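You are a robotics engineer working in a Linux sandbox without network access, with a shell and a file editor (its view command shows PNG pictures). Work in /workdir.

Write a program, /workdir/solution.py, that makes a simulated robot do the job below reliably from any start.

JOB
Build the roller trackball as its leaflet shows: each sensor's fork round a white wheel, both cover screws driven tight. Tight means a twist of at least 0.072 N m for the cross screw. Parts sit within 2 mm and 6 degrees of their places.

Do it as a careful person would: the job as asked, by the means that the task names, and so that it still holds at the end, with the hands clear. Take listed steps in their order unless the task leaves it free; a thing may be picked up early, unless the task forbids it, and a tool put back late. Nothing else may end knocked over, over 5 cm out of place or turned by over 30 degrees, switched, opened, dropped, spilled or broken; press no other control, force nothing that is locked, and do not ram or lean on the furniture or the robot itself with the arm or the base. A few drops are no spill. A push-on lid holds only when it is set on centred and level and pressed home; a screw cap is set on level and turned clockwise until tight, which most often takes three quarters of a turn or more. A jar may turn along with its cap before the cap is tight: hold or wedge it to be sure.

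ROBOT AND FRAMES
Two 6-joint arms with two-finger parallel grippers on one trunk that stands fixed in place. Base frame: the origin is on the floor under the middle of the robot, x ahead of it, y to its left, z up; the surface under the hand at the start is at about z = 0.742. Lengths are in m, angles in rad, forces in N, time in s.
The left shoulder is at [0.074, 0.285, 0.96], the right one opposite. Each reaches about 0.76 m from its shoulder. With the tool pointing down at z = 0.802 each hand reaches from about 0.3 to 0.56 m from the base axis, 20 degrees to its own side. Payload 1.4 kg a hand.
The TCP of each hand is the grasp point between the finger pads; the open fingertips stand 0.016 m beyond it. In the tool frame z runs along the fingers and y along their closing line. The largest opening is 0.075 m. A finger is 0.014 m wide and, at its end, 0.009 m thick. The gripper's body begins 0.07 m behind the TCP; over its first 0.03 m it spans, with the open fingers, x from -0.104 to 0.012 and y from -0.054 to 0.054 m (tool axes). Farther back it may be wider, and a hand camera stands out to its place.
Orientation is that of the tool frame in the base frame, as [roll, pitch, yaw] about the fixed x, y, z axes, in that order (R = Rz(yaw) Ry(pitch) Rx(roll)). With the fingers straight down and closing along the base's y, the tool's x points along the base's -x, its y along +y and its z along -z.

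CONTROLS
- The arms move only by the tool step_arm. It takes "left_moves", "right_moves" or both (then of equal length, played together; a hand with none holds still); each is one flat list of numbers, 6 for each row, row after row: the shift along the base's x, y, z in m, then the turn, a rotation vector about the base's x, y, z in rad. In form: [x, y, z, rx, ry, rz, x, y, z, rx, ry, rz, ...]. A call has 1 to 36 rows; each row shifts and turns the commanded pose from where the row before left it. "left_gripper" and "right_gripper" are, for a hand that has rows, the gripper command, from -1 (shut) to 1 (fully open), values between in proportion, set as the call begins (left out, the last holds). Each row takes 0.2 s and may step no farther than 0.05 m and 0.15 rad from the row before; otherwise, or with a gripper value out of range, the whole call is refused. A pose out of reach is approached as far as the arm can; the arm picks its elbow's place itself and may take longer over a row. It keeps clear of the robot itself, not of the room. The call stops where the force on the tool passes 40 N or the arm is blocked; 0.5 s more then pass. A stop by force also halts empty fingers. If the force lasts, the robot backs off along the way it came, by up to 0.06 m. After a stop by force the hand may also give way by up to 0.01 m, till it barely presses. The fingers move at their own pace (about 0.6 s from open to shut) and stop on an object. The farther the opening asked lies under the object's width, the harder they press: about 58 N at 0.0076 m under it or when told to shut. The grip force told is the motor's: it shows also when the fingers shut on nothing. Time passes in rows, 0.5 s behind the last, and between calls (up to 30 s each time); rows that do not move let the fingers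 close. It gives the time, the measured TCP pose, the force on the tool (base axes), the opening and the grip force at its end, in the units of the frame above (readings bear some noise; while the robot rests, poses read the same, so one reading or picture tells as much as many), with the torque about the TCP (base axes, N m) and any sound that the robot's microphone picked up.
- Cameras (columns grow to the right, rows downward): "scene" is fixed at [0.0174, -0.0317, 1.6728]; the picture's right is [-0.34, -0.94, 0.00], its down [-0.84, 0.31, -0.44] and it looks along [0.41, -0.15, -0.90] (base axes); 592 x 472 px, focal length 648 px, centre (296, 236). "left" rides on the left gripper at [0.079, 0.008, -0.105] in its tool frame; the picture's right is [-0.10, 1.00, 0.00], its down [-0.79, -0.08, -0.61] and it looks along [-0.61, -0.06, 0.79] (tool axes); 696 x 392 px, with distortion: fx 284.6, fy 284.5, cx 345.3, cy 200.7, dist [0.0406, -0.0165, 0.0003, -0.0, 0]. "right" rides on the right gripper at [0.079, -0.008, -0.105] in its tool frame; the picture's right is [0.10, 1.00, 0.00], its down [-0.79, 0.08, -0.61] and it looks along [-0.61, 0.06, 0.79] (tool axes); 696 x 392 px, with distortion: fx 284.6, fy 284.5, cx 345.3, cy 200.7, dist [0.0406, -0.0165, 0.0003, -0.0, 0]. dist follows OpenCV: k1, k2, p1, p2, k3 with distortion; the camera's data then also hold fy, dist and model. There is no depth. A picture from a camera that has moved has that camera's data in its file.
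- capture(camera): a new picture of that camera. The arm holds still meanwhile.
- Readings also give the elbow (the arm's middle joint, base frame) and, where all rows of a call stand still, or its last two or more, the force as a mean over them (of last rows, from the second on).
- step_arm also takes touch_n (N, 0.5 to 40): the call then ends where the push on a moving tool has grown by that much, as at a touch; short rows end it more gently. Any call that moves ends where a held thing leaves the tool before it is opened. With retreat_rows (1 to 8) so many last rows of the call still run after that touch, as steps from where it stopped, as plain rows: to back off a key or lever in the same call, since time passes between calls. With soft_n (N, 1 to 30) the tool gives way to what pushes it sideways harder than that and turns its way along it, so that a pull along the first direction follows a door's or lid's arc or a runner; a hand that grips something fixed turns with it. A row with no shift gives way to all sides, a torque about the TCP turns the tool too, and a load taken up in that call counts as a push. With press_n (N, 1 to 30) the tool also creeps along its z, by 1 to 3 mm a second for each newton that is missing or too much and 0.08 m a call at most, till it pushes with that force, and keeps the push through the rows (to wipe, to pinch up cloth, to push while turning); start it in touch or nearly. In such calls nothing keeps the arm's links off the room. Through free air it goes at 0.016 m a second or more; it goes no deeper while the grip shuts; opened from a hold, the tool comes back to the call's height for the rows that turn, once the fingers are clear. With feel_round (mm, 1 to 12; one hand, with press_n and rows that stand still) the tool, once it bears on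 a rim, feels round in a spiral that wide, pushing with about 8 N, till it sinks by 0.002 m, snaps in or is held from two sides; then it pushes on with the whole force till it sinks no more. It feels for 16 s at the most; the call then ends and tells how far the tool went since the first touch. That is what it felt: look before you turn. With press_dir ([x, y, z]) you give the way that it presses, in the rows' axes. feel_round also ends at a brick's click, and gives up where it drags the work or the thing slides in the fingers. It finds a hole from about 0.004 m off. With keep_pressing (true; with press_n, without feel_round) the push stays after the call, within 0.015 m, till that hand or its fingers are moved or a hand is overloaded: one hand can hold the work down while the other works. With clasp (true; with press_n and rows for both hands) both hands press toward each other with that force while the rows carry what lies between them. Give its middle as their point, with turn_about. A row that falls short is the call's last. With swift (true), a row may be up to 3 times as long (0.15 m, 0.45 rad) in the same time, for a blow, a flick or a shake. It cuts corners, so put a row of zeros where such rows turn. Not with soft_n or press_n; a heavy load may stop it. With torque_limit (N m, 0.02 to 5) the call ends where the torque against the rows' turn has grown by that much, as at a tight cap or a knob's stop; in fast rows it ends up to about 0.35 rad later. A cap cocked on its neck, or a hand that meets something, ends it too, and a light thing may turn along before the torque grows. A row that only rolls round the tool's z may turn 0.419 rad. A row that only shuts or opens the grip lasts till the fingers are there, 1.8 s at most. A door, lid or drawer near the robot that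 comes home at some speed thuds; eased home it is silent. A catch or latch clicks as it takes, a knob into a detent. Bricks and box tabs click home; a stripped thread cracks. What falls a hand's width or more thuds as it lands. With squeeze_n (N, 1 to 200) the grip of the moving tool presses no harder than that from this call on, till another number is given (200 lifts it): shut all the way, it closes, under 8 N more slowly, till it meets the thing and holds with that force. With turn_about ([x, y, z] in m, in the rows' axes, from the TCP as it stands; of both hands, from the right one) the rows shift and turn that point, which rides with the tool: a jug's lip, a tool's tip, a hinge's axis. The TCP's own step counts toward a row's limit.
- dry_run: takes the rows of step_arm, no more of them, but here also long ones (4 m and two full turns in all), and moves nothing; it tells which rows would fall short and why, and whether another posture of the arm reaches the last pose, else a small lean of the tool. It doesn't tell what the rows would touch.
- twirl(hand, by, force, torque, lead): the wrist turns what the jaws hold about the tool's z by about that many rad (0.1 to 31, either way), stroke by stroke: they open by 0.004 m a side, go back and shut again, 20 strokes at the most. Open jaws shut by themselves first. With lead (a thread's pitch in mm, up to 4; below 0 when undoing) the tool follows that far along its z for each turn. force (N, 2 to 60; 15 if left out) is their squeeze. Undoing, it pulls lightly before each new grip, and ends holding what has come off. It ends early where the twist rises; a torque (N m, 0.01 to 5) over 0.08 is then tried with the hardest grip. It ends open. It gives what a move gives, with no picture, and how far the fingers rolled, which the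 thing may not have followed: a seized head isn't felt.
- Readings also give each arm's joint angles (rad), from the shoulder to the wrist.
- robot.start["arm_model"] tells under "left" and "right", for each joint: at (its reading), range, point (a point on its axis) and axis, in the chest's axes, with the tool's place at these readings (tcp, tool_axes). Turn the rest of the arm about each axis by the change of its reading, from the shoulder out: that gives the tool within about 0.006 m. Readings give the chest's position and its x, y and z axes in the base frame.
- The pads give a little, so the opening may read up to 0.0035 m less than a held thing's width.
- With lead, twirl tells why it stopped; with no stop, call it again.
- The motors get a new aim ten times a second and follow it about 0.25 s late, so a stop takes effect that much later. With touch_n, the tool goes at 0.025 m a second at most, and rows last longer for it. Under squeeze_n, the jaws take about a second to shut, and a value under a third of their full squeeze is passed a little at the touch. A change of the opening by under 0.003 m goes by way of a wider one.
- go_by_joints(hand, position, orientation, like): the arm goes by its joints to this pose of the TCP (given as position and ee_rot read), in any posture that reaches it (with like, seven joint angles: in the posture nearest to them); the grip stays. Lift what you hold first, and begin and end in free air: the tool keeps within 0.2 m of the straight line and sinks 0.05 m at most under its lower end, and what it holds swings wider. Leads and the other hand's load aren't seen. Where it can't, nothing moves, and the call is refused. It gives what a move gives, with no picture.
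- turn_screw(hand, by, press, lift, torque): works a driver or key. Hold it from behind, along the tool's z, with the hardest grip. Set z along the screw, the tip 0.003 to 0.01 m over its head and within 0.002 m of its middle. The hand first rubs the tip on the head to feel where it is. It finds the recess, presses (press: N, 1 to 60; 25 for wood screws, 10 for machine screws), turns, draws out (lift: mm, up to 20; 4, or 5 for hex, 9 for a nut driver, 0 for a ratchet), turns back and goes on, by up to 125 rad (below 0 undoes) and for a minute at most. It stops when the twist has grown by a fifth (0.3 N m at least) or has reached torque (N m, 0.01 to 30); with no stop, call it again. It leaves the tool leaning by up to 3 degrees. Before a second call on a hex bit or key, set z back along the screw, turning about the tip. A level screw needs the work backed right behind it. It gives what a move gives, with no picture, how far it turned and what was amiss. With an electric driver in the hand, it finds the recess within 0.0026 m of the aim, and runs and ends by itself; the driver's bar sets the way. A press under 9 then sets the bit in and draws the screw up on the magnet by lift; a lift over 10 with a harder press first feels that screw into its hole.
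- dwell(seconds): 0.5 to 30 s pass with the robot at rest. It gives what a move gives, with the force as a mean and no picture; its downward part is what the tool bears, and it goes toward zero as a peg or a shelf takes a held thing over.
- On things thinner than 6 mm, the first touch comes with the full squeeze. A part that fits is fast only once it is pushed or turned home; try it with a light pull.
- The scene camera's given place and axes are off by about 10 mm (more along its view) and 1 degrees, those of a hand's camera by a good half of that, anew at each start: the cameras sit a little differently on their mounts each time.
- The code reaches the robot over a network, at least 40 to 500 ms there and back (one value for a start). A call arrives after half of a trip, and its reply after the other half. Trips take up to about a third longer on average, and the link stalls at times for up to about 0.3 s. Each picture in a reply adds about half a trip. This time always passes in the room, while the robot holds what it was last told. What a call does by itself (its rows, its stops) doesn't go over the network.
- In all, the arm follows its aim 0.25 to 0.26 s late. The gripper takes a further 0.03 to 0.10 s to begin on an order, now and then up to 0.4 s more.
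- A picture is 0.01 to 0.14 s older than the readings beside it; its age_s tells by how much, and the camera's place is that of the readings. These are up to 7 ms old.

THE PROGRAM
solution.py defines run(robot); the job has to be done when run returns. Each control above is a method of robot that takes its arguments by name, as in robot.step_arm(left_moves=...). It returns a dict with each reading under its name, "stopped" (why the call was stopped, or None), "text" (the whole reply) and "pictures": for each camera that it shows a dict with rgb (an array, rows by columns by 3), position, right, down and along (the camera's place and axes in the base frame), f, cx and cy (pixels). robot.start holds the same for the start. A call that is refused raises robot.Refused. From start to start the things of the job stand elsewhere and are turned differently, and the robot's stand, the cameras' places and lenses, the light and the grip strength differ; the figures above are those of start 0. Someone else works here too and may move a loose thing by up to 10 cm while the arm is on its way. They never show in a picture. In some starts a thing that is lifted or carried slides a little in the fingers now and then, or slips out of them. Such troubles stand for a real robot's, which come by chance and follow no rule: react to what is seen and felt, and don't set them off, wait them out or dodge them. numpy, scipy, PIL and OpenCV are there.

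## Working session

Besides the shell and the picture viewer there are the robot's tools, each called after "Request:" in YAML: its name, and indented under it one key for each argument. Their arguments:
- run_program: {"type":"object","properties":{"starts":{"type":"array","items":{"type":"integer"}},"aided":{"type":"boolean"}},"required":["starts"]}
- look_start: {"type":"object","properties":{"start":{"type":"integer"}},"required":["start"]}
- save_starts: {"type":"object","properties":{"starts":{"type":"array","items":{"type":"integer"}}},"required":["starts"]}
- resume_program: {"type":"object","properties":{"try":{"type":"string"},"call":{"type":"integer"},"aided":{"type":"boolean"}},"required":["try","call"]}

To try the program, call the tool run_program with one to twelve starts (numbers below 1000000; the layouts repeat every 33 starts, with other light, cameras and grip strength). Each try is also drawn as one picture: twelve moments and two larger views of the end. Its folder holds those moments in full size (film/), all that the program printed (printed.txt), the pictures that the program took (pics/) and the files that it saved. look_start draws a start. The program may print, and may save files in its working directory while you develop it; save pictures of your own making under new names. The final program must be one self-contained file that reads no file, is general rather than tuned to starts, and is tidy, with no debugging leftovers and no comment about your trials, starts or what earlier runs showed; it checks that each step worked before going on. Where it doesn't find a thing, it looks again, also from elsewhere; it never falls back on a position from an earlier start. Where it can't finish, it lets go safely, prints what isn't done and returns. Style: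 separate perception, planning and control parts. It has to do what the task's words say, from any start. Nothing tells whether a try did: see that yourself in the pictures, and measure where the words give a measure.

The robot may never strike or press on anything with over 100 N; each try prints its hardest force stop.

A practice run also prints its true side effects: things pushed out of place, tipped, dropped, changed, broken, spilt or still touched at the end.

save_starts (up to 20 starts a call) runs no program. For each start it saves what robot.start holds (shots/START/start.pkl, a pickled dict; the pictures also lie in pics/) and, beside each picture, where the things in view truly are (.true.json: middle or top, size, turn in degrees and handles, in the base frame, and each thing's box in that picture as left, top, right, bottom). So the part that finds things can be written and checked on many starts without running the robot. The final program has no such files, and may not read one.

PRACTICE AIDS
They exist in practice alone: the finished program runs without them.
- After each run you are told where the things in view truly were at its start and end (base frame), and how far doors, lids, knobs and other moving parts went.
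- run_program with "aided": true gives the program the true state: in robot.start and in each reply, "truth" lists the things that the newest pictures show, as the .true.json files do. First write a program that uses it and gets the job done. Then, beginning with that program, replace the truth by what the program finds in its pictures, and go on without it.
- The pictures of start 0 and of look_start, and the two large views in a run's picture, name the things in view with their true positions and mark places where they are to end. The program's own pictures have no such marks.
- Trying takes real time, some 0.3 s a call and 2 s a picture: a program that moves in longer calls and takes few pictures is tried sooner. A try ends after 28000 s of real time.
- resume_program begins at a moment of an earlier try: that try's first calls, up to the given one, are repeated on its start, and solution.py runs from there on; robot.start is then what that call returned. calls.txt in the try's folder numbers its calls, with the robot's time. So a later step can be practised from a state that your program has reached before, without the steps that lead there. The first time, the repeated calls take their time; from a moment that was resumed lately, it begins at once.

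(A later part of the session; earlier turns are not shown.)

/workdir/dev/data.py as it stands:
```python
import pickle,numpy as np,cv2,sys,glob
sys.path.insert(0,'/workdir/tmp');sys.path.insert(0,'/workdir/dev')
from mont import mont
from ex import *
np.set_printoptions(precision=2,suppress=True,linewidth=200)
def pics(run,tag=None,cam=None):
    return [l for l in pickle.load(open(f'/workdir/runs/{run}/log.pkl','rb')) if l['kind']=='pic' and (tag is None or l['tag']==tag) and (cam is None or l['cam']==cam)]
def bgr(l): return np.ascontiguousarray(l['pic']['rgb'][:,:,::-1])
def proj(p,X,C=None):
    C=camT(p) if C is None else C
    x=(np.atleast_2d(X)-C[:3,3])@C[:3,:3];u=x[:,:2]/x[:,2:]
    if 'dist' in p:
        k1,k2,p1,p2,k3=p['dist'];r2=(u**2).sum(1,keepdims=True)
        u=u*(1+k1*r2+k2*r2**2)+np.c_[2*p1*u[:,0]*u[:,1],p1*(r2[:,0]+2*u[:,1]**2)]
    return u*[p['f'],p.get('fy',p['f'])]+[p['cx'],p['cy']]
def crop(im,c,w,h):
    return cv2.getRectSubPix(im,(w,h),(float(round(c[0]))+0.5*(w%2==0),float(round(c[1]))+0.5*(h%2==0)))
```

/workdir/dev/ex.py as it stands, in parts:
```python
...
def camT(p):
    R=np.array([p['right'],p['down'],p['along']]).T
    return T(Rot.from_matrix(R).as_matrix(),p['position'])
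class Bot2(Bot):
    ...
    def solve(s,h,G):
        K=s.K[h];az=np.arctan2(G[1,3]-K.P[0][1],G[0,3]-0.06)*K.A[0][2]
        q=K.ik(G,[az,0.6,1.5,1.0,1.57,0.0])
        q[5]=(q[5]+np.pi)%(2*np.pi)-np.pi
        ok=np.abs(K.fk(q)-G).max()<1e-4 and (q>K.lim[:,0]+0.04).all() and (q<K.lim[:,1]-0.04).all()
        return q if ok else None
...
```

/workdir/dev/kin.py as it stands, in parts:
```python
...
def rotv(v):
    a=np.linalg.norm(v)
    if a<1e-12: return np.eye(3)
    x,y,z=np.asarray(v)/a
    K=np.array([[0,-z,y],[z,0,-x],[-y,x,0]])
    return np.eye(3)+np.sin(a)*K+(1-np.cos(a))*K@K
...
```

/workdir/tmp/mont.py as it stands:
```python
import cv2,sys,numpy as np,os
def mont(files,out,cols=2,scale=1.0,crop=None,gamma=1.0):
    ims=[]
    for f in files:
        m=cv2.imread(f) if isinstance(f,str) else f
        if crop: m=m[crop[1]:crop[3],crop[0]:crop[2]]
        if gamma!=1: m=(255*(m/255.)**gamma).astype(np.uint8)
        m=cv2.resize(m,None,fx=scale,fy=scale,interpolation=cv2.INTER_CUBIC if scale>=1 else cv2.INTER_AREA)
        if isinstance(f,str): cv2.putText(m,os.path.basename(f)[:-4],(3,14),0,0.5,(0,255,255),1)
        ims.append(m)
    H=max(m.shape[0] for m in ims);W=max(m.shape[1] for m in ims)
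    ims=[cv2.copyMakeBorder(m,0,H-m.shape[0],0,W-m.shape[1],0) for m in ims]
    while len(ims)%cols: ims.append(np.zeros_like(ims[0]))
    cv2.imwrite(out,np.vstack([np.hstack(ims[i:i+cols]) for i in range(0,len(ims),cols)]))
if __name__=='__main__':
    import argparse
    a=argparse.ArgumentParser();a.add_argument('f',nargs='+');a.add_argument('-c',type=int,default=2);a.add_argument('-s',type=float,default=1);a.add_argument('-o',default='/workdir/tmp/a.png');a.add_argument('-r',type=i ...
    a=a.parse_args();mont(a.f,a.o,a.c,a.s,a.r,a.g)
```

View /workdir/tmp/a.png

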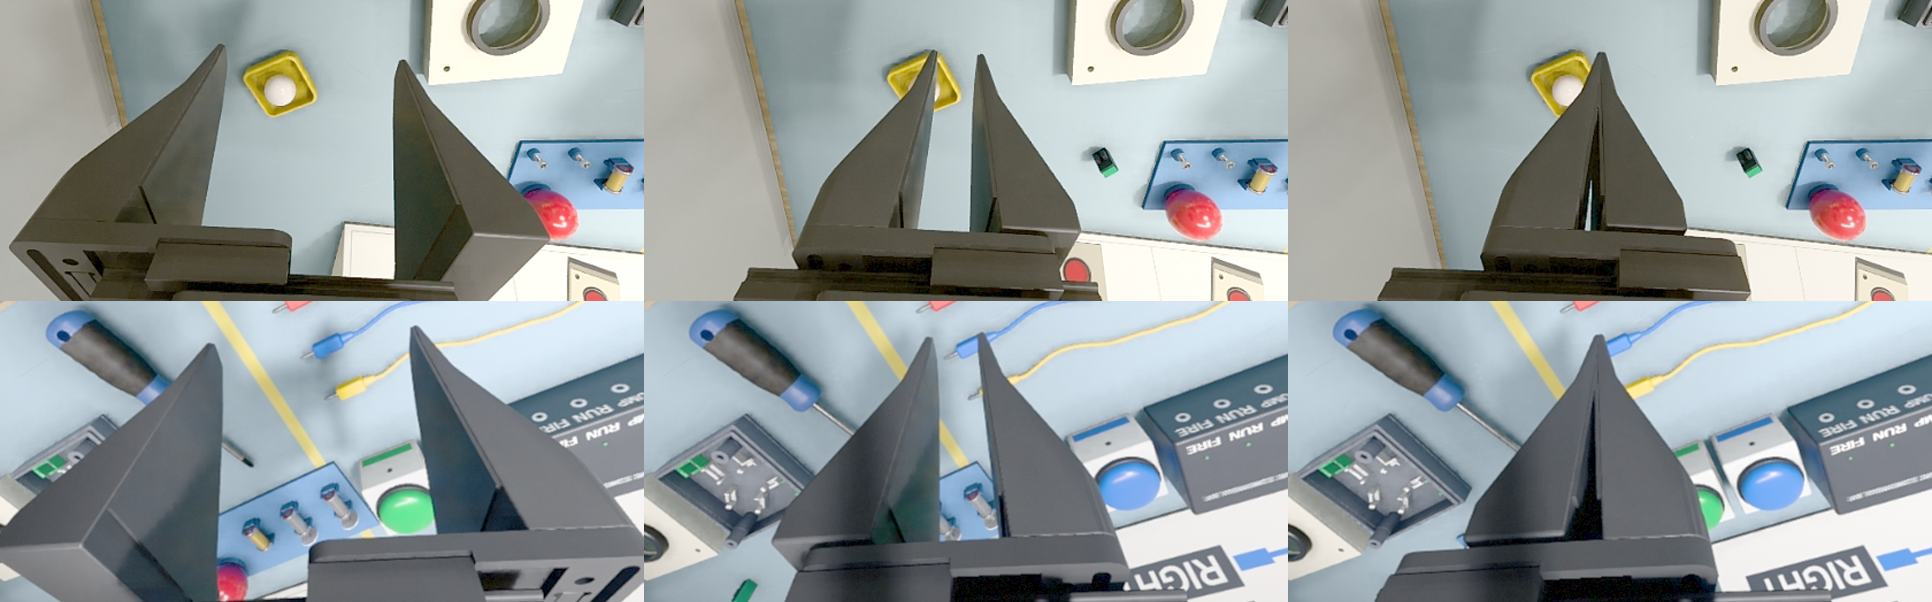

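```bash
cd /workdir
python3 - <<'E'
import sys;sys.path.insert(0,'dev')
from data import *
ims=[]
for run,ids in(('007_start8',(0,3)),('007_start17',(0,1))):
  P=pics(run,'housing')
  for i in ids:
    l=P[i];t=[t for t in l['truth'] if t['name']=='trackball housing'][0]
    H=T(rotv([0,0,np.radians(t['yaw'])]),[*t['centre'][:2],0.742])
    g=(np.arange(750)-375)*0.2e-3
    X,Y=np.meshgrid(g,-g);Pw=np.c_[X.ravel(),Y.ravel(),np.full(X.size,0.014)]@H[:3,:3].T+H[:3,3]
    uv=proj(l['pic'],Pw).reshape(750,750,2).astype(np.float32)
    im=cv2.remap(bgr(l),uv[...,0],uv[...,1],cv2.INTER_CUBIC)
    im=(255*(im/255)**0.6).astype(np.uint8)
    for k in range(25,750,50):
        for j in range(25,750,50): cv2.circle(im,(k,j),1 if (k,j)!=(375,375) else 4,(0,0,255),-1)
    ims.append(im)
mont(ims,'tmp/a.png',2,1)
E
```

```text
(no output)
```

View /workdir/tmp/a.png

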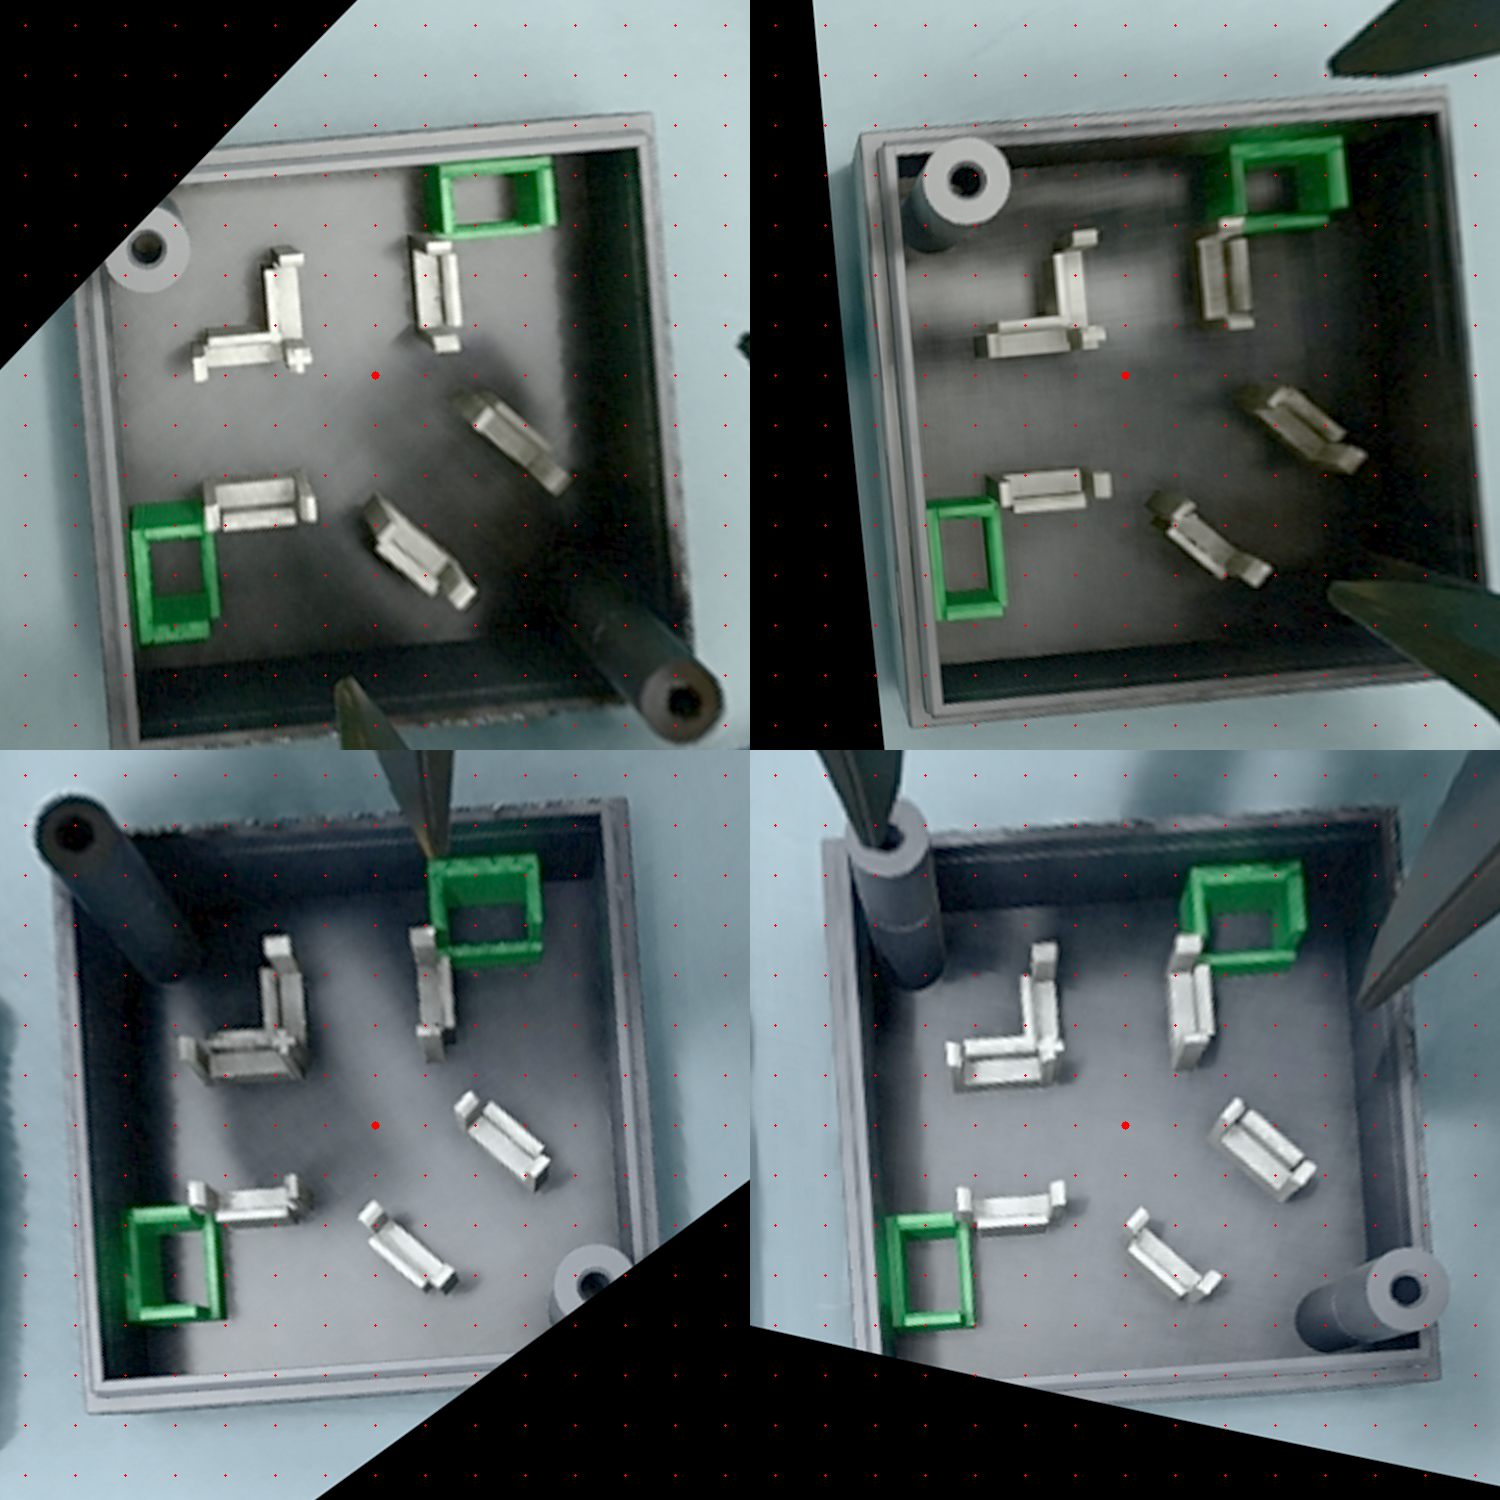

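```bash
cd /workdir; python3 - <<'E'
import sys;sys.path.insert(0,'dev')
from data import *
ims=[]
for run,ids in(('007_start8',(5,6,7,8)),('007_start17',(5,6,7,8))):
  P=pics(run,'housing')
  for i in ids:
    ims.append(bgr(P[i])[0:130,235:465])
mont(ims[:6],'tmp/a.png',2,4,gamma=0.75)
E
```

```text
(no output)
```

View /workdir/tmp/a.png

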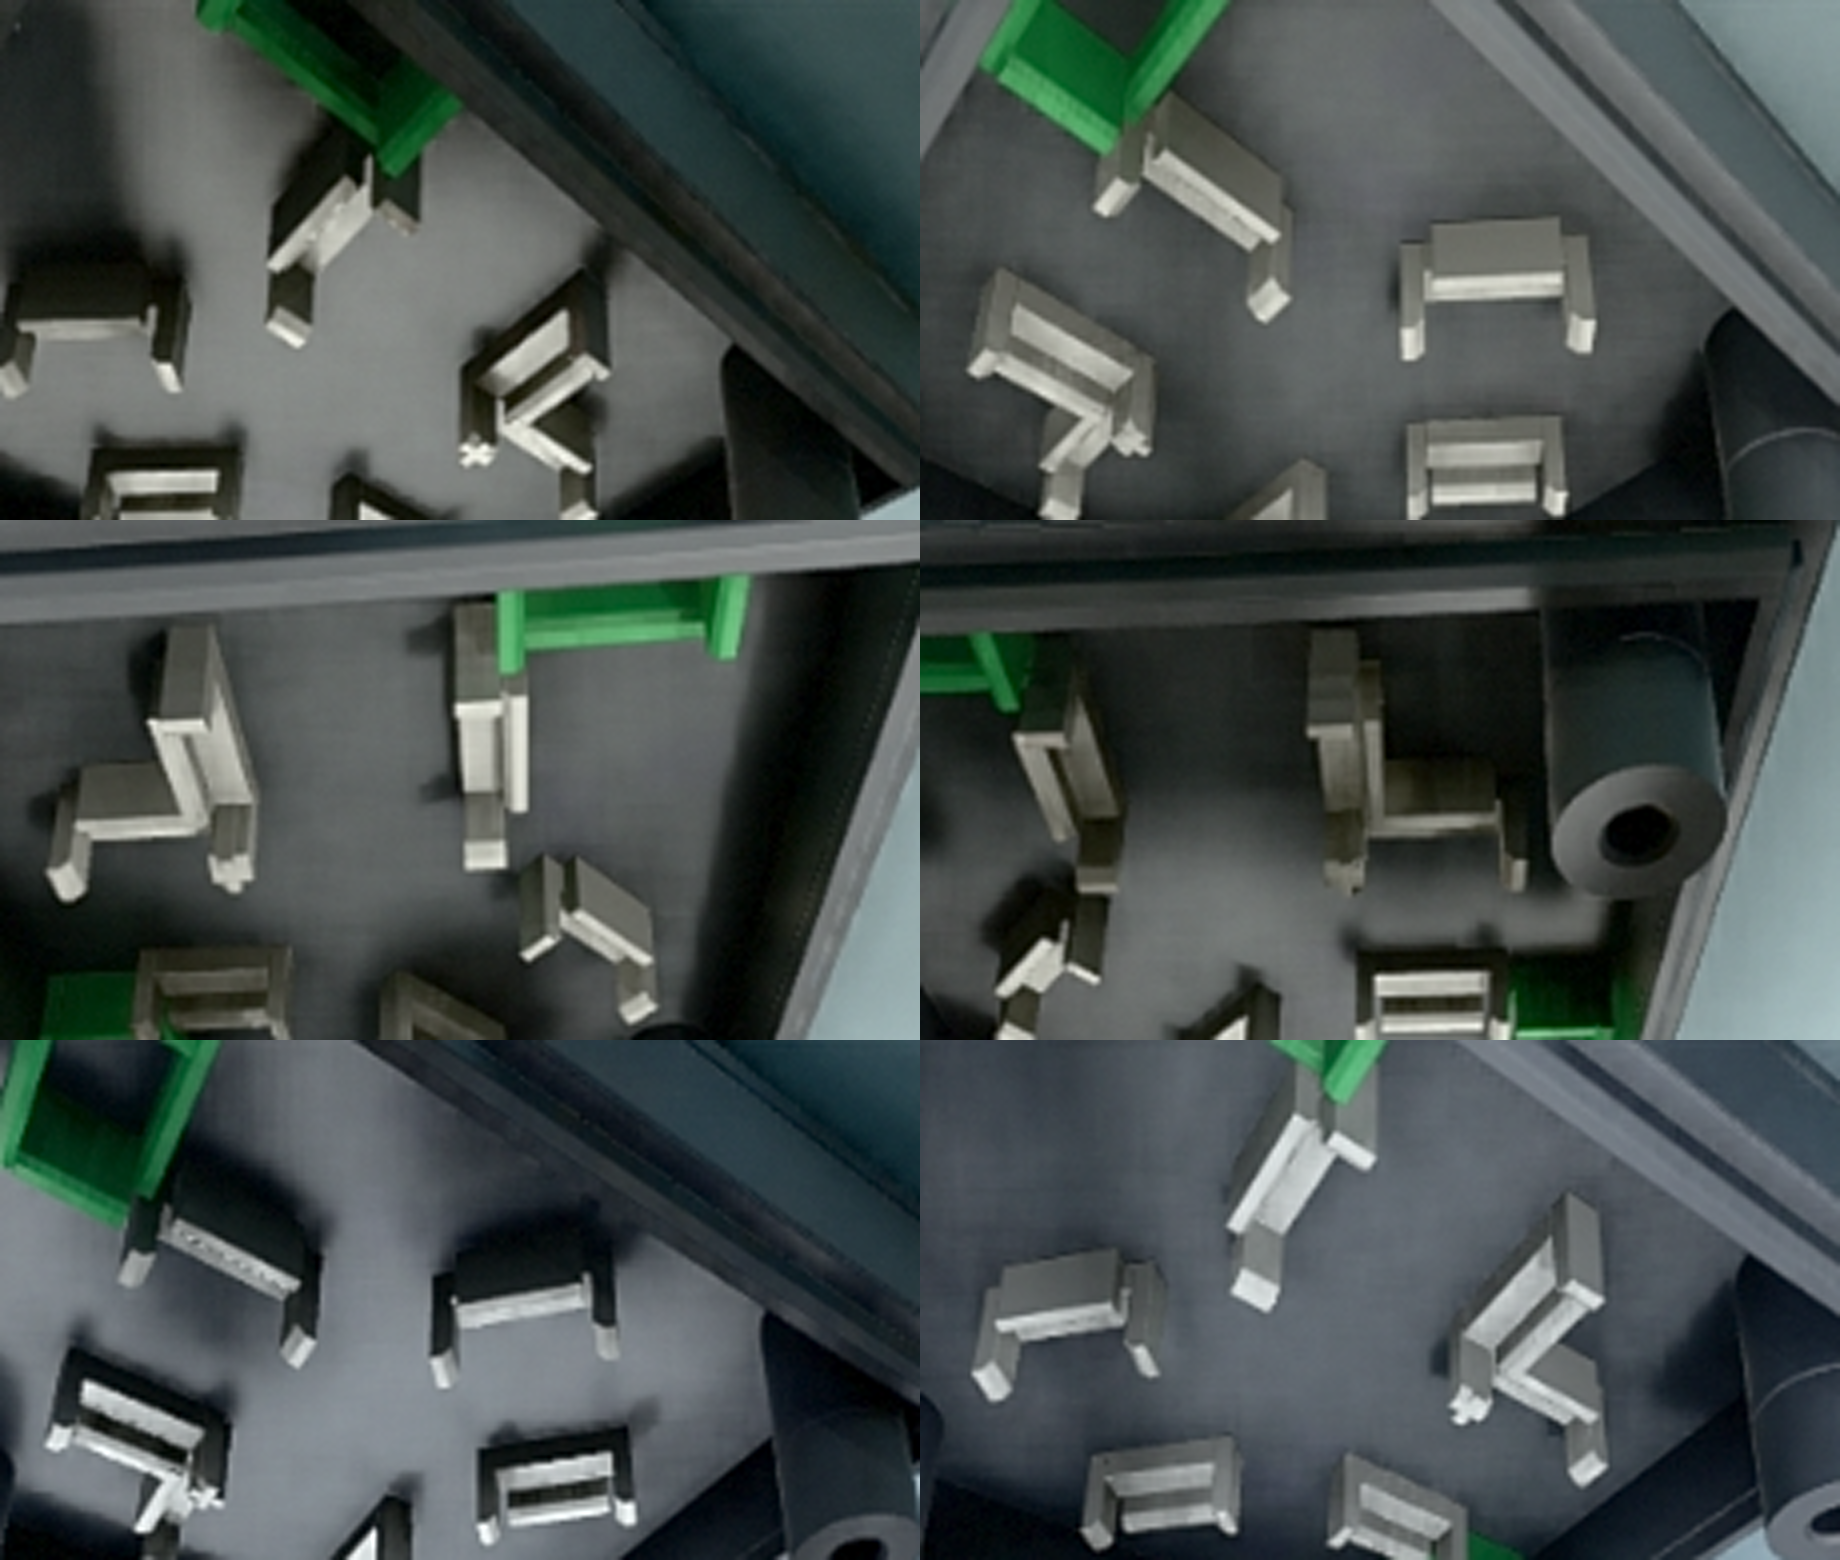

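```bash
mkdir -p /workdir/src; cd /workdir; cat > src/a_geometry.py <<'E'
"""Builds the roller trackball.

The file has four parts: geometry (frames and the shapes of the things), perception
(fitting those shapes to the hand cameras' pictures), planning (grasps, reach, clearance)
and control (moving the soft arms, and the steps of the job).
Poses are 4 x 4 matrices in metres; shapes are written down in millimetres.
"""
import itertools

import cv2
import numpy as np
from scipy.optimize import least_squares
from scipy.spatial import ConvexHull
from scipy.spatial.transform import Rotation

MM = 1e-3
DEG = np.pi / 180
TABLE = 0.742
HANDS = ("left", "right")
UP = np.array([0.0, 0.0, 1.0])


# ======================================================================================
# Geometry
# ======================================================================================

def skew(v):
    return np.array([[0, -v[2], v[1]], [v[2], 0, -v[0]], [-v[1], v[0], 0]])


def rotation(vector):
    angle = np.linalg.norm(vector)
    if angle < 1e-12:
        return np.eye(3)
    k = skew(np.asarray(vector) / angle)
    return np.eye(3) + np.sin(angle) * k + (1 - np.cos(angle)) * k @ k


def turn_of(matrix):
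    """The rotation vector of a rotation matrix (or of a pose)."""
    return Rotation.from_matrix(matrix[:3, :3]).as_rotvec()


def pose(position=(0, 0, 0), matrix=np.eye(3)):
    result = np.eye(4)
    result[:3, :3] = matrix
    result[:3, 3] = position
    return result


def shift(x=0.0, y=0.0, z=0.0):
    return pose((x, y, z))


def turn(x=0.0, y=0.0, z=0.0):
    return pose(matrix=rotation((x, y, z)))


def flat(x, y, yaw, z=TABLE):
    return pose((x, y, z), rotation((0, 0, yaw)))


def inverse(frame):
    return pose(-frame[:3, :3].T @ frame[:3, 3], frame[:3, :3].T)


def apply(frame, points):
    return np.asarray(points) @ frame[:3, :3].T + frame[:3, 3]


def nudge(step):
    """The pose of a six-vector: shift, then rotation vector."""
    return pose(step[:3], rotation(step[3:6]))


def step_of(frame):
    return np.r_[frame[:3, 3], turn_of(frame)]


def gap_between(start, end):
    """Shift and turn, in the base's axes, that take one pose to another."""
    return np.r_[end[:3, 3] - start[:3, 3], turn_of(end[:3, :3] @ start[:3, :3].T)]


def moved_by(frame, step):
    return pose(frame[:3, 3] + step[:3], rotation(step[3:6]) @ frame[:3, :3])


def blend(start, end, share):
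    return moved_by(start, gap_between(start, end) * share)


def yaw_of(frame):
    return np.arctan2(frame[1, 0], frame[0, 0])


def wrap(angle, period=2 * np.pi):
    return (angle + period / 2) % period - period / 2


def unit(vector):
    return vector / np.linalg.norm(vector, axis=-1, keepdims=True)


class Shape:
    """A union of convex pieces, each given as (corner points in mm, material)."""

    def __init__(self, pieces, spacing=1.5):
        self.materials = [material for _, material in pieces]
        self.corners = np.vstack([points for points, _ in pieces]) * MM
        self.planes, self.middles, self.radii = [], [], []
        ends, shares, faces = [], [], []
        first = 0
        for points, _ in pieces:
            points = np.asarray(points, float) * MM
            hull = ConvexHull(points)
            self.planes.append(np.unique(hull.equations.round(7), axis=0))
            self.middles.append((points.min(0) + points.max(0)) / 2)
            self.radii.append(np.linalg.norm(points - self.middles[-1], axis=1).max())
            for face, neighbours in enumerate(hull.neighbors):
                for corner, other in enumerate(neighbours):
                    normals = hull.equations[[face, other], :3]
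                    if other < face or normals[0] @ normals[1] > 0.99999:
                        continue
                    a, b = np.delete(hull.simplices[face], corner)
                    count = max(1, int(np.linalg.norm(points[a] - points[b]) / MM / spacing + 0.37))
                    ends += [(first + a, first + b)] * count
                    shares += list((np.arange(count) + 0.5) / count)
                    faces += [normals] * count
            first += len(points)
        self.middles, self.radii = np.array(self.middles), np.array(self.radii)
        self.ends, self.shares, self.faces = np.array(ends), np.array(shares)[:, None], np.array(faces)
        a, b = self.corners[self.ends[:, 0]], self.corners[self.ends[:, 1]]
        self.points, self.tangents = a + (b - a) * self.shares, unit(b - a)
        self.sharp = (self.faces[:, 0] * self.faces[:, 1]).sum(1) < 0.85

    def outline(self, eye):
        """Indices of the edge points that face the eye: creases and silhouettes."""
        facing = np.einsum("nkj,nj->nk", self.faces, eye - self.points) > 0
        return np.flatnonzero((facing[:, 0] != facing[:, 1]) | (facing[:, 0] & self.sharp))

    def cast(self, eye, rays):
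        """For unit rays from the eye: distance, piece and normal of the first hit."""
        depth = np.full(len(rays), np.inf)
        piece = np.full(len(rays), -1)
        normal = np.zeros((len(rays), 3))
        offsets = self.middles - eye
        near = (offsets ** 2).sum(1)[:, None] - (offsets @ rays.T) ** 2 < self.radii[:, None] ** 2
        for index in np.flatnonzero(near.any(1)):
            chosen, planes = np.flatnonzero(near[index]), self.planes[index]
            slope = rays[chosen] @ planes[:, :3].T + 1e-12
            reach = -(planes[:, :3] @ eye + planes[:, 3]) / slope
            entries = np.where(slope < 0, reach, -np.inf)
            face = entries.argmax(1)
            entry = entries[np.arange(len(chosen)), face]
            hit = (entry < np.where(slope > 0, reach, np.inf).min(1)) & (entry > 0) & (entry < depth[chosen])
            chosen = chosen[hit]
            depth[chosen], piece[chosen], normal[chosen] = entry[hit], index, planes[face[hit], :3]
        return depth, piece, normal


def box(xs, ys, zs, material):
    return np.array(list(itertools.product(xs, ys, zs)), float), material


def rod(stations, material, axis=2, at=(0, 0), sides=20):
    """A turned piece along one axis, from (place on the axis, radius) stations."""
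    angles = np.arange(sides) * 2 * np.pi / sides
    grow = 2 / (1 + np.cos(np.pi / sides))
    points = np.array([(at[0] + grow * radius * np.cos(a), at[1] + grow * radius * np.sin(a), place)
                       for place, radius in stations for a in angles])
    return np.roll(points, (axis + 1) % 3, axis=1), material


def wall(inner, outer, span, foot, top, bevel, material):
    """A wall across x whose top is bevelled (by width and depth) toward its inner face."""
    way = np.sign(outer - inner)
    profile = [(inner, foot), (outer, foot), (outer, top), (inner + way * bevel[0], top), (inner, top - bevel[1])]
    return np.array([(x, y, z) for x, z in profile for y in span], float), material


def placed(pieces, x=0.0, y=0.0, z=0.0, yaw=0.0):
    frame = flat(x, y, yaw * DEG, z)
    return [(apply(frame, points), material) for points, material in pieces]


def mirrored(pieces):
    """The pieces reflected in the housing's diagonal."""
    return [(points[:, [1, 0, 2]] * [-1, -1, 1], material) for points, material in pieces]
E
cat > src/c_match.py <<'E'


# ======================================================================================
# Perception
# ======================================================================================

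class Picture:
    """A hand camera's picture, with its colours scaled so that the table has its usual tint."""

    def __init__(self, data, gain=np.ones(3)):
        self.rgb = data["rgb"].astype(np.float32) / 255 * np.float32(gain)
        self.focal = np.array([data["f"], data.get("fy", data["f"])])
        self.centre = np.array([data["cx"], data["cy"]])
        self.distortion = np.array(data.get("dist", np.zeros(5)), float)
        self.height, self.width = self.rgb.shape[:2]
        self.softened = {}

    def project(self, points):
        """Pixels of points that are given in the camera's frame."""
        x, y = (points[..., :2] / np.maximum(points[..., 2:], 1e-3)).T
        k1, k2, p1, p2, k3 = self.distortion
        r2 = np.minimum(x * x + y * y, 3.0)
        scale = 1 + r2 * (k1 + r2 * (k2 + r2 * k3))
        bent = np.array([x * scale + 2 * p1 * x * y + p2 * (r2 + 2 * x * x),
                         y * scale + 2 * p2 * x * y + p1 * (r2 + 2 * y * y)])
        return bent.T * self.focal + self.centre

    def rays(self, pixels):
        """Unit rays, in the camera's frame, through pixels."""
        pixels = np.asarray(pixels, float).reshape(-1, 2)
        rays = np.c_[(pixels - self.centre) / self.focal, np.ones(len(pixels))]
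        for _ in range(4):
            rays[:, :2] += (pixels - self.project(rays)) / self.focal
        return unit(rays)

    def holds(self, pixels, margin=3):
        return ((pixels > margin) & (pixels < [self.width - 1 - margin, self.height - 1 - margin])).all(-1)

    def sample(self, pixels, blur=0.0):
        """Colours at a two-dimensional array of pixels."""
        if blur not in self.softened:
            self.softened[blur] = cv2.GaussianBlur(self.rgb, (0, 0), blur) if blur else self.rgb
        return cv2.remap(self.softened[blur], pixels.astype(np.float32), None, cv2.INTER_LINEAR,
                         borderMode=cv2.BORDER_REPLICATE)


def cast_into(bodies, rays, up):
    """Depth and expected colour along camera rays; bodies are (shape, pose in the camera's frame)."""
    depth = np.full(len(rays), np.inf)
    colour = np.tile(COLOURS["table"], (len(rays), 1))
    for shape, frame in bodies:
        reach, piece, normal = shape.cast(inverse(frame)[:3, 3], rays @ frame[:3, :3])
        hit = reach < depth
        light = 0.55 + 0.45 * np.clip(normal[hit] @ (up @ frame[:3, :3]), 0, 1)
        depth[hit] = reach[hit]
        colour[hit] = np.array([COLOURS[name] for name in shape.materials])[piece[hit]] * light[:, None]
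    return depth, colour


class Edges:
    """The edges that a shape should show in a picture, with the change of colour across each."""

    def __init__(self, picture, shape, frame, others, up):
        self.picture = picture
        index = shape.outline(inverse(frame)[:3, 3])
        points = apply(frame, shape.points[index])
        tangents = shape.tangents[index] @ frame[:3, :3].T
        sideways = np.cross(tangents, unit(points))
        keep = (points[:, 2] > 0.02) & picture.holds(picture.project(points)) & (np.linalg.norm(sideways, axis=1) > 0.2)
        index, points, tangents, sideways = index[keep], points[keep], tangents[keep], unit(sideways[keep])
        rays, count = unit(points), len(points)
        aside = sideways * 0.7 / picture.focal[0]
        depth, colour = cast_into([(shape, frame)] + list(others),
                                  unit(np.vstack([rays, rays - aside, rays + aside])), up)
        before, after = colour[count:2 * count], colour[2 * count:]
        change = (after - before) / (0.25 + (after + before).mean(1, keepdims=True) / 2)
        change = change + 1.0 * (change - change.mean(1, keepdims=True))
        shiny = np.isnan(change[:, 0])
        depth = depth.reshape(3, count) - np.linalg.norm(points, axis=1)
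        stepped = np.abs(np.minimum(depth[1], 1) - np.minimum(depth[2], 1)) > 1.5 * MM
        plain = np.isnan(before[:, 0]) != np.isnan(after[:, 0])
        keep = (depth[0] > -0.15 * MM) & np.where(shiny, stepped | plain, np.linalg.norm(change, axis=1) > 0.42)
        self.index, self.shiny = index[keep], shiny[keep]
        self.change = unit(np.where(shiny[:, None], 1.0, change)[keep])
        self.points = shape.points[self.index]
        self.pixels = picture.project(points[keep])
        along = unit(picture.project(points[keep] + 1e-4 * tangents[keep]) - self.pixels)
        self.normals = np.c_[-along[:, 1], along[:, 0]]
        flip = ((picture.project(points[keep] + 1e-4 * sideways[keep]) - self.pixels) * self.normals).sum(1) < 0
        self.normals[flip] *= -1

    def response(self, reach, blur):
        """How well the picture shows each edge, at offsets along its normal."""
        offsets = np.arange(-reach - 1, reach + 1.01, 0.5)
        line = self.pixels[:, None] + offsets[None, :, None] * self.normals[:, None]
        along = self.normals[:, None, ::-1] * [1, -1]
        profile = sum(self.picture.sample(line + k * along, blur) for k in (-0.9, 0, 0.9)) / 3
        slope = (profile[:, 2:] - profile[:, :-2]) * (1 + blur) / (0.25 + profile.mean((1, 2)))[:, None, None]
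        response = np.einsum("nkc,nc->nk", slope, self.change)
        response[self.shiny] = np.linalg.norm(slope[self.shiny], axis=2)
        return offsets[1:-1], response

    def search(self, reach, blur):
        """Finds each edge's nearest strong match: sets its offset (pixels) and its weight."""
        offsets, response = self.response(reach, blur)
        left, middle, right = response[:, :-2], response[:, 1:-1], response[:, 2:]
        merit = np.where((middle >= left) & (middle > right), np.clip(middle, 0, 0.6), 0)
        best = (merit * np.exp(-0.5 * (offsets[1:-1] / (0.7 * reach)) ** 2)).argmax(1)
        rows = np.arange(len(best))
        left, middle, right = left[rows, best], middle[rows, best], right[rows, best]
        self.offsets = offsets[1:-1][best] + np.clip(0.25 * (right - left) / np.maximum(2 * middle - left - right, 1e-6), -0.5, 0.5)
        self.weights = np.clip((merit[rows, best] - 0.04) / 0.16, 0, 1)
        self.targets = self.pixels + self.offsets[:, None] * self.normals

    def best_shift(self, reach):
        """The shift of the whole outline, in pixels, at which the picture agrees with it most."""
        offsets, response = self.response(int(1.42 * reach) + 1, 1.0)
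        response = np.clip(response, -0.1, 0.3)
        grid = np.array(list(itertools.product(np.arange(-reach, reach + 0.1), repeat=2)))
        column = np.rint((self.normals @ grid.T - offsets[0]) * 2).astype(int)
        merit = np.take_along_axis(response, column, 1).sum(0)
        return grid[(merit * (1 - 0.1 * (grid ** 2).sum(1) / reach ** 2)).argmax()]

    def misfit(self, frame):
        """Residuals (pixels) at a pose, and their derivatives by a step in the shape's own frame."""
        points = apply(frame, self.points)
        residuals = ((self.picture.project(points) - self.targets) * self.normals).sum(1)
        scaled = self.normals * self.picture.focal / points[:, 2:]
        gradient = np.c_[scaled, -(scaled * points[:, :2]).sum(1) / points[:, 2]] @ frame[:3, :3]
        return residuals, np.c_[gradient, np.cross(self.points, gradient)]


class Fit:
    """A shape's pose in a camera's frame, how sure it is, and what share of its edges was found."""

    def __init__(self, frame, information=np.zeros((6, 6)), share=0.0, count=0):
        self.frame, self.information, self.share, self.count = frame, information, share, count


def fit_shape(picture, shape, guess, spread, others=(), up=None, reach=6):
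    """Refines a guessed pose; spread is its uncertainty (six values or a covariance, own frame)."""
    up = guess[:3, 2] if up is None else up
    prior = np.linalg.inv(np.diag(np.square(spread)) if np.ndim(spread) == 1 else spread)
    frame, swell = guess, 0.0
    for stage, (width, blur) in enumerate([(4, 1.0), (2.5, 0.6), (1.5, 0.0), (1.5, 0.0)]):
        edges = Edges(picture, shape, frame, others, up)
        if len(edges.index) < 8:
            return Fit(guess)
        start = np.zeros(len(edges.index))
        if stage == 0 and reach > 2:
            slide = edges.best_shift(reach)
            edges.pixels, start = edges.pixels + slide, edges.normals @ slide
        edges.search(width, blur)
        polarity = np.where(edges.shiny, 0, edges.change.sum(1) / np.sqrt(3))
        noise = 0.25 * np.sqrt(1 + len(edges.index) / 25) * (1 + blur)
        for iteration in range(5):
            residuals, slopes = edges.misfit(frame)
            residuals = residuals + swell * polarity
            judged = residuals + start if iteration == 0 else residuals
            weights = edges.weights / (1 + (judged / (0.3 * width)) ** 2) ** 2 / noise ** 2
            slopes = np.c_[slopes, polarity]
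            normal = slopes.T @ (slopes * weights[:, None])
            pull = slopes.T @ (residuals * weights) + np.r_[prior @ step_of(inverse(guess) @ frame), swell * 25]
            normal[6, 6] += 25
            information = normal[:6, :6] - np.outer(normal[6, :6], normal[6, :6]) / normal[6, 6]
            normal[:6, :6] += prior
            step = -np.linalg.solve(normal, pull)
            frame, swell = frame @ nudge(step), swell + step[6]
    found = edges.weights * (np.abs(residuals) < 0.8)
    return Fit(frame, information, found.mean(), found.sum())
E
cat > dev/models.py <<'E'
import sys;sys.path.insert(0,'/workdir/dev')
from data import *
exec(open('/workdir/src/a_geometry.py').read())
COLOURS={k:np.array(v,float) for k,v in dict(table=(.55,.65,.68),grey=(.33,.33,.35),white=(.85,.85,.82),green=(.1,.55,.22),black=(.06,.06,.06),finger=(.13,.13,.13),steel=(np.nan,)*3,brass=(.8,.6,.15),blue=(.2,.4,.68),red=(.8,.08,.1),cream=(.92,.88,.78),ring=(.18,.18,.18),rubber=(.16,.14,.12),handle=(.15,.28,.62)).items()}
exec(open('/workdir/src/c_match.py').read())
def rpose(r,h): return pose(r[h+'_position'],Rotation.from_euler('xyz',r[h+'_ee_rot']).as_matrix())
def truth_of(l,name,k=0):
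    t=[t for t in l['truth'] if t['name']==name]
    return flat(*t[k]['centre'][:2],t[k]['yaw']*DEG) if len(t)>k else None
def draw(pic,items,scale=3,roi=None,gamma=0.7,search=True):
    im=(255*np.clip(pic.rgb[:,:,::-1],0,1)**gamma).astype(np.uint8)
    E=[Edges(pic,s,f,[(a,b) for a,b,*_ in items if b is not f],u[0] if u else f[:3,2]) for s,f,*u in items]
    if roi is None:
        px=E[0].pixels;roi=[*np.maximum(px.min(0)-8,0).astype(int),*(px.max(0)+8).astype(int)]
    im=cv2.resize(im[roi[1]:roi[3],roi[0]:roi[2]],None,fx=scale,fy=scale,interpolation=cv2.INTER_CUBIC)
    for e in E:
        if len(e.index)==0: continue
        e.search(1.5,0)
        for p,w,o in zip(e.pixels,e.weights,e.offsets):
            c=(0,0,255) if w>0.4 and abs(o)<0.8 else (255,0,255)
            cv2.circle(im,tuple(np.rint(((p-roi[:2]+0.5)*scale-0.5)*16).astype(int)),16 if scale<5 else 24,c,-1,cv2.LINE_AA,4)
    return im
def calibrate(build,P,views,free,rounds=3,width=1.5,spacing=1.5,spread=None,prior=2.0,verbose=True):
    """views: list of dict(pic,frame,others,[up],[spread],[guess])"""
    for it in range(rounds):
        sh=Shape(build(P),spacing);V0=sh.corners
        dV=[]
        for k in free:
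            Q=dict(P);Q[k]+=0.01;dV.append((np.vstack([p for p,_ in build(Q)])*MM-V0)/0.01)
        dV=np.array(dV);A=np.eye(len(free))/prior**2;bb=np.zeros(len(free));sh_=[]
        for v in views:
            sp=v.get('spread',[.01,.01,.01,.1,.1,.1])
            f=fit_shape(v['pic'],sh,v['frame'],sp,v.get('others',()),v.get('up'),reach=2)
            if 'spread' not in v: v['frame']=f.frame
            v['fit']=f;sh_.append(f.share)
            e=Edges(v['pic'],sh,f.frame,v.get('others',()),v.get('up',f.frame[:3,2]))
            if len(e.index)<8: continue
            e.search(width,0)
            r,J=e.misfit(f.frame);w=e.weights/(1+(r/(0.45*width))**2)**2/(0.25*np.sqrt(1+len(r)/25))**2
            s=sh.shares[e.index];d=dV[:,sh.ends[e.index,0]]*(1-s)+dV[:,sh.ends[e.index,1]]*s
            G=np.einsum('knj,nj->nk',d,J[:,:3]);J=np.c_[J,np.where(e.shiny,0,e.change.sum(1)/3**.5)]
            pr=np.diag(np.r_[1/np.square(sp),25]);N=J.T@(J*w[:,None])+pr;C=J.T@(G*w[:,None]);Ni=np.linalg.inv(N)
            gj=J.T@(r*w)+pr@np.r_[step_of(inverse(v['frame'])@f.frame),0]
            A+=G.T@(G*w[:,None])-C.T@Ni@C;bb+=G.T@(r*w)-C.T@Ni@gj
        st=-np.linalg.solve(A,bb);sd=np.sqrt(np.diag(np.linalg.inv(A)))
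        for k,x in zip(free,st): P[k]+=float(x)
        if verbose: print('share',round(np.mean(sh_),3),'maxstep',np.abs(st).max().round(2))
    print(', '.join(f'{k}={P[k]:.2f}~{s:.2f}' for k,s in zip(free,sd)))
    return P
def cradle(P,half,mat='white'):
    out=[]
    for yaw in(0,180):
        a,b=half-P['cw']/2,half+P['cw']/2
        one=[box((a,b),(-P['pin'],P['pin']),(P['floor'],P['bed']),mat),wall(half+P['ein'],half+P['eout'],(-P['ew'],P['ew']),P['floor'],P['etop'],(P['eb'],P['ed']),mat)]
        one+=placed([wall(P['pin'],P['pout'],(-b,-a),P['floor'],P['ptop'],(P['pb'],P['pd']),mat)],yaw=90)
        one+=placed([wall(P['pin'],P['pout'],(a,b),P['floor'],P['ptop'],(P['pb'],P['pd']),mat)],yaw=-90)
        out+=placed(one,yaw=yaw)
    return out
def housing(P):
    o=[box((-55,55),(-55,55),(0,P['floor']),'grey')]
    for yaw in(0,90,180,270):
        o+=placed([box((P['win'],56),(-56,56),(0,P['wtop']),'grey'),box((P['win'],P['lout']),(-P['lout'],P['lout']),(P['wtop'],P['ltop']),'grey')],yaw=yaw)
    for s in(1,-1):
        o+=[rod([(P['floor'],P['br']),(P['btop'],P['br'])],'grey',at=(s*P['boss'],-s*P['boss'])),rod([(P['btop']-1,P['hr']),(P['btop']+.02,P['hr'])],'black',at=(s*P['boss'],-s*P['boss']),sides=12)]
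    half=placed(cradle(P,P['ehalf']),P['ex'],P['ey'])
    so=[]
    for yaw,a,b in((0,P['sa'],P['sb']),(180,P['sa'],P['sb']),(90,P['sb'],P['sa']),(270,P['sb'],P['sa'])):
        so+=placed([wall(a,a+P['st'],(-b-P['st'],b+P['st']),P['floor'],P['stop'],(P['sbev'],P['sd']),'green')],yaw=yaw)
    half+=placed(so,P['sx'],P['sy'])
    return o+half+mirrored(half)+placed(cradle(P,P['ihalf']),P['ir']*.5**.5,-P['ir']*.5**.5,yaw=45)
PH=dict(floor=3,win=51,wtop=21,lout=53.5,ltop=24,br=7,btop=41,boss=42,hr=2.5,cw=4,pin=7.8,pout=10.3,bed=8,ptop=18,pb=2,pd=2.5,ein=2.5,eout=4.5,ew=7.5,etop=12,eb=1.5,ed=1.5,ehalf=14.5,ex=0,ey=21,ihalf=13,ir=23,sa=8.5,sb=5,st=2,stop=11,sbev=1.5,sd=2,sx=25,sy=38)
E
python3 - <<'E'
import sys;sys.path.insert(0,'dev')
from models import *
import time
t=time.time();sh=Shape(housing(PH));print(time.time()-t,len(sh.points))
ims=[]
for run,i in(('007_start8',3),('007_start8',8),('007_start17',1),('007_start17',6)):
    l=pics(run,'housing')[i];pic=Picture(l['pic'])
    G=inverse(camT(l['pic']))@truth_of(l,'trackball housing')@turn(z=3.5*DEG)
    t=time.time()
    f=fit_shape(pic,sh,G,[.01,.01,.01,.1,.1,.1],reach=20)
    for k in range(3): f=fit_shape(pic,sh,f.frame,[.01,.01,.01,.1,.1,.1],reach=2)
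    print(time.time()-t,f.share,f.count,step_of(inverse(G)@f.frame)*[1e3,1e3,1e3,57,57,57])
    ims.append(draw(pic,[(sh,f.frame)],3,[190,0,500,230]))
mont(ims,'tmp/a.png',2)
E
```

```text
0.06249666213989258 6668
0.722524881362915 0.31053879645083166 454.62879800401754 [ 4.39 -5.49  4.14  5.61 -0.22  1.08]
0.5994346141815186 0.30956969550335967 365.2922406939644 [ 1.29 -8.92  3.93 -0.33 -0.25 -0.27]
0.7420587539672852 0.3953494573484791 590.2567398212793 [ 0.25  0.28 -1.06  0.97  0.93  0.54]
0.6020462512969971 0.3121665888773256 383.3405711413559 [ 0.84 -4.35  2.22 -1.94 -0.82  0.33]
```

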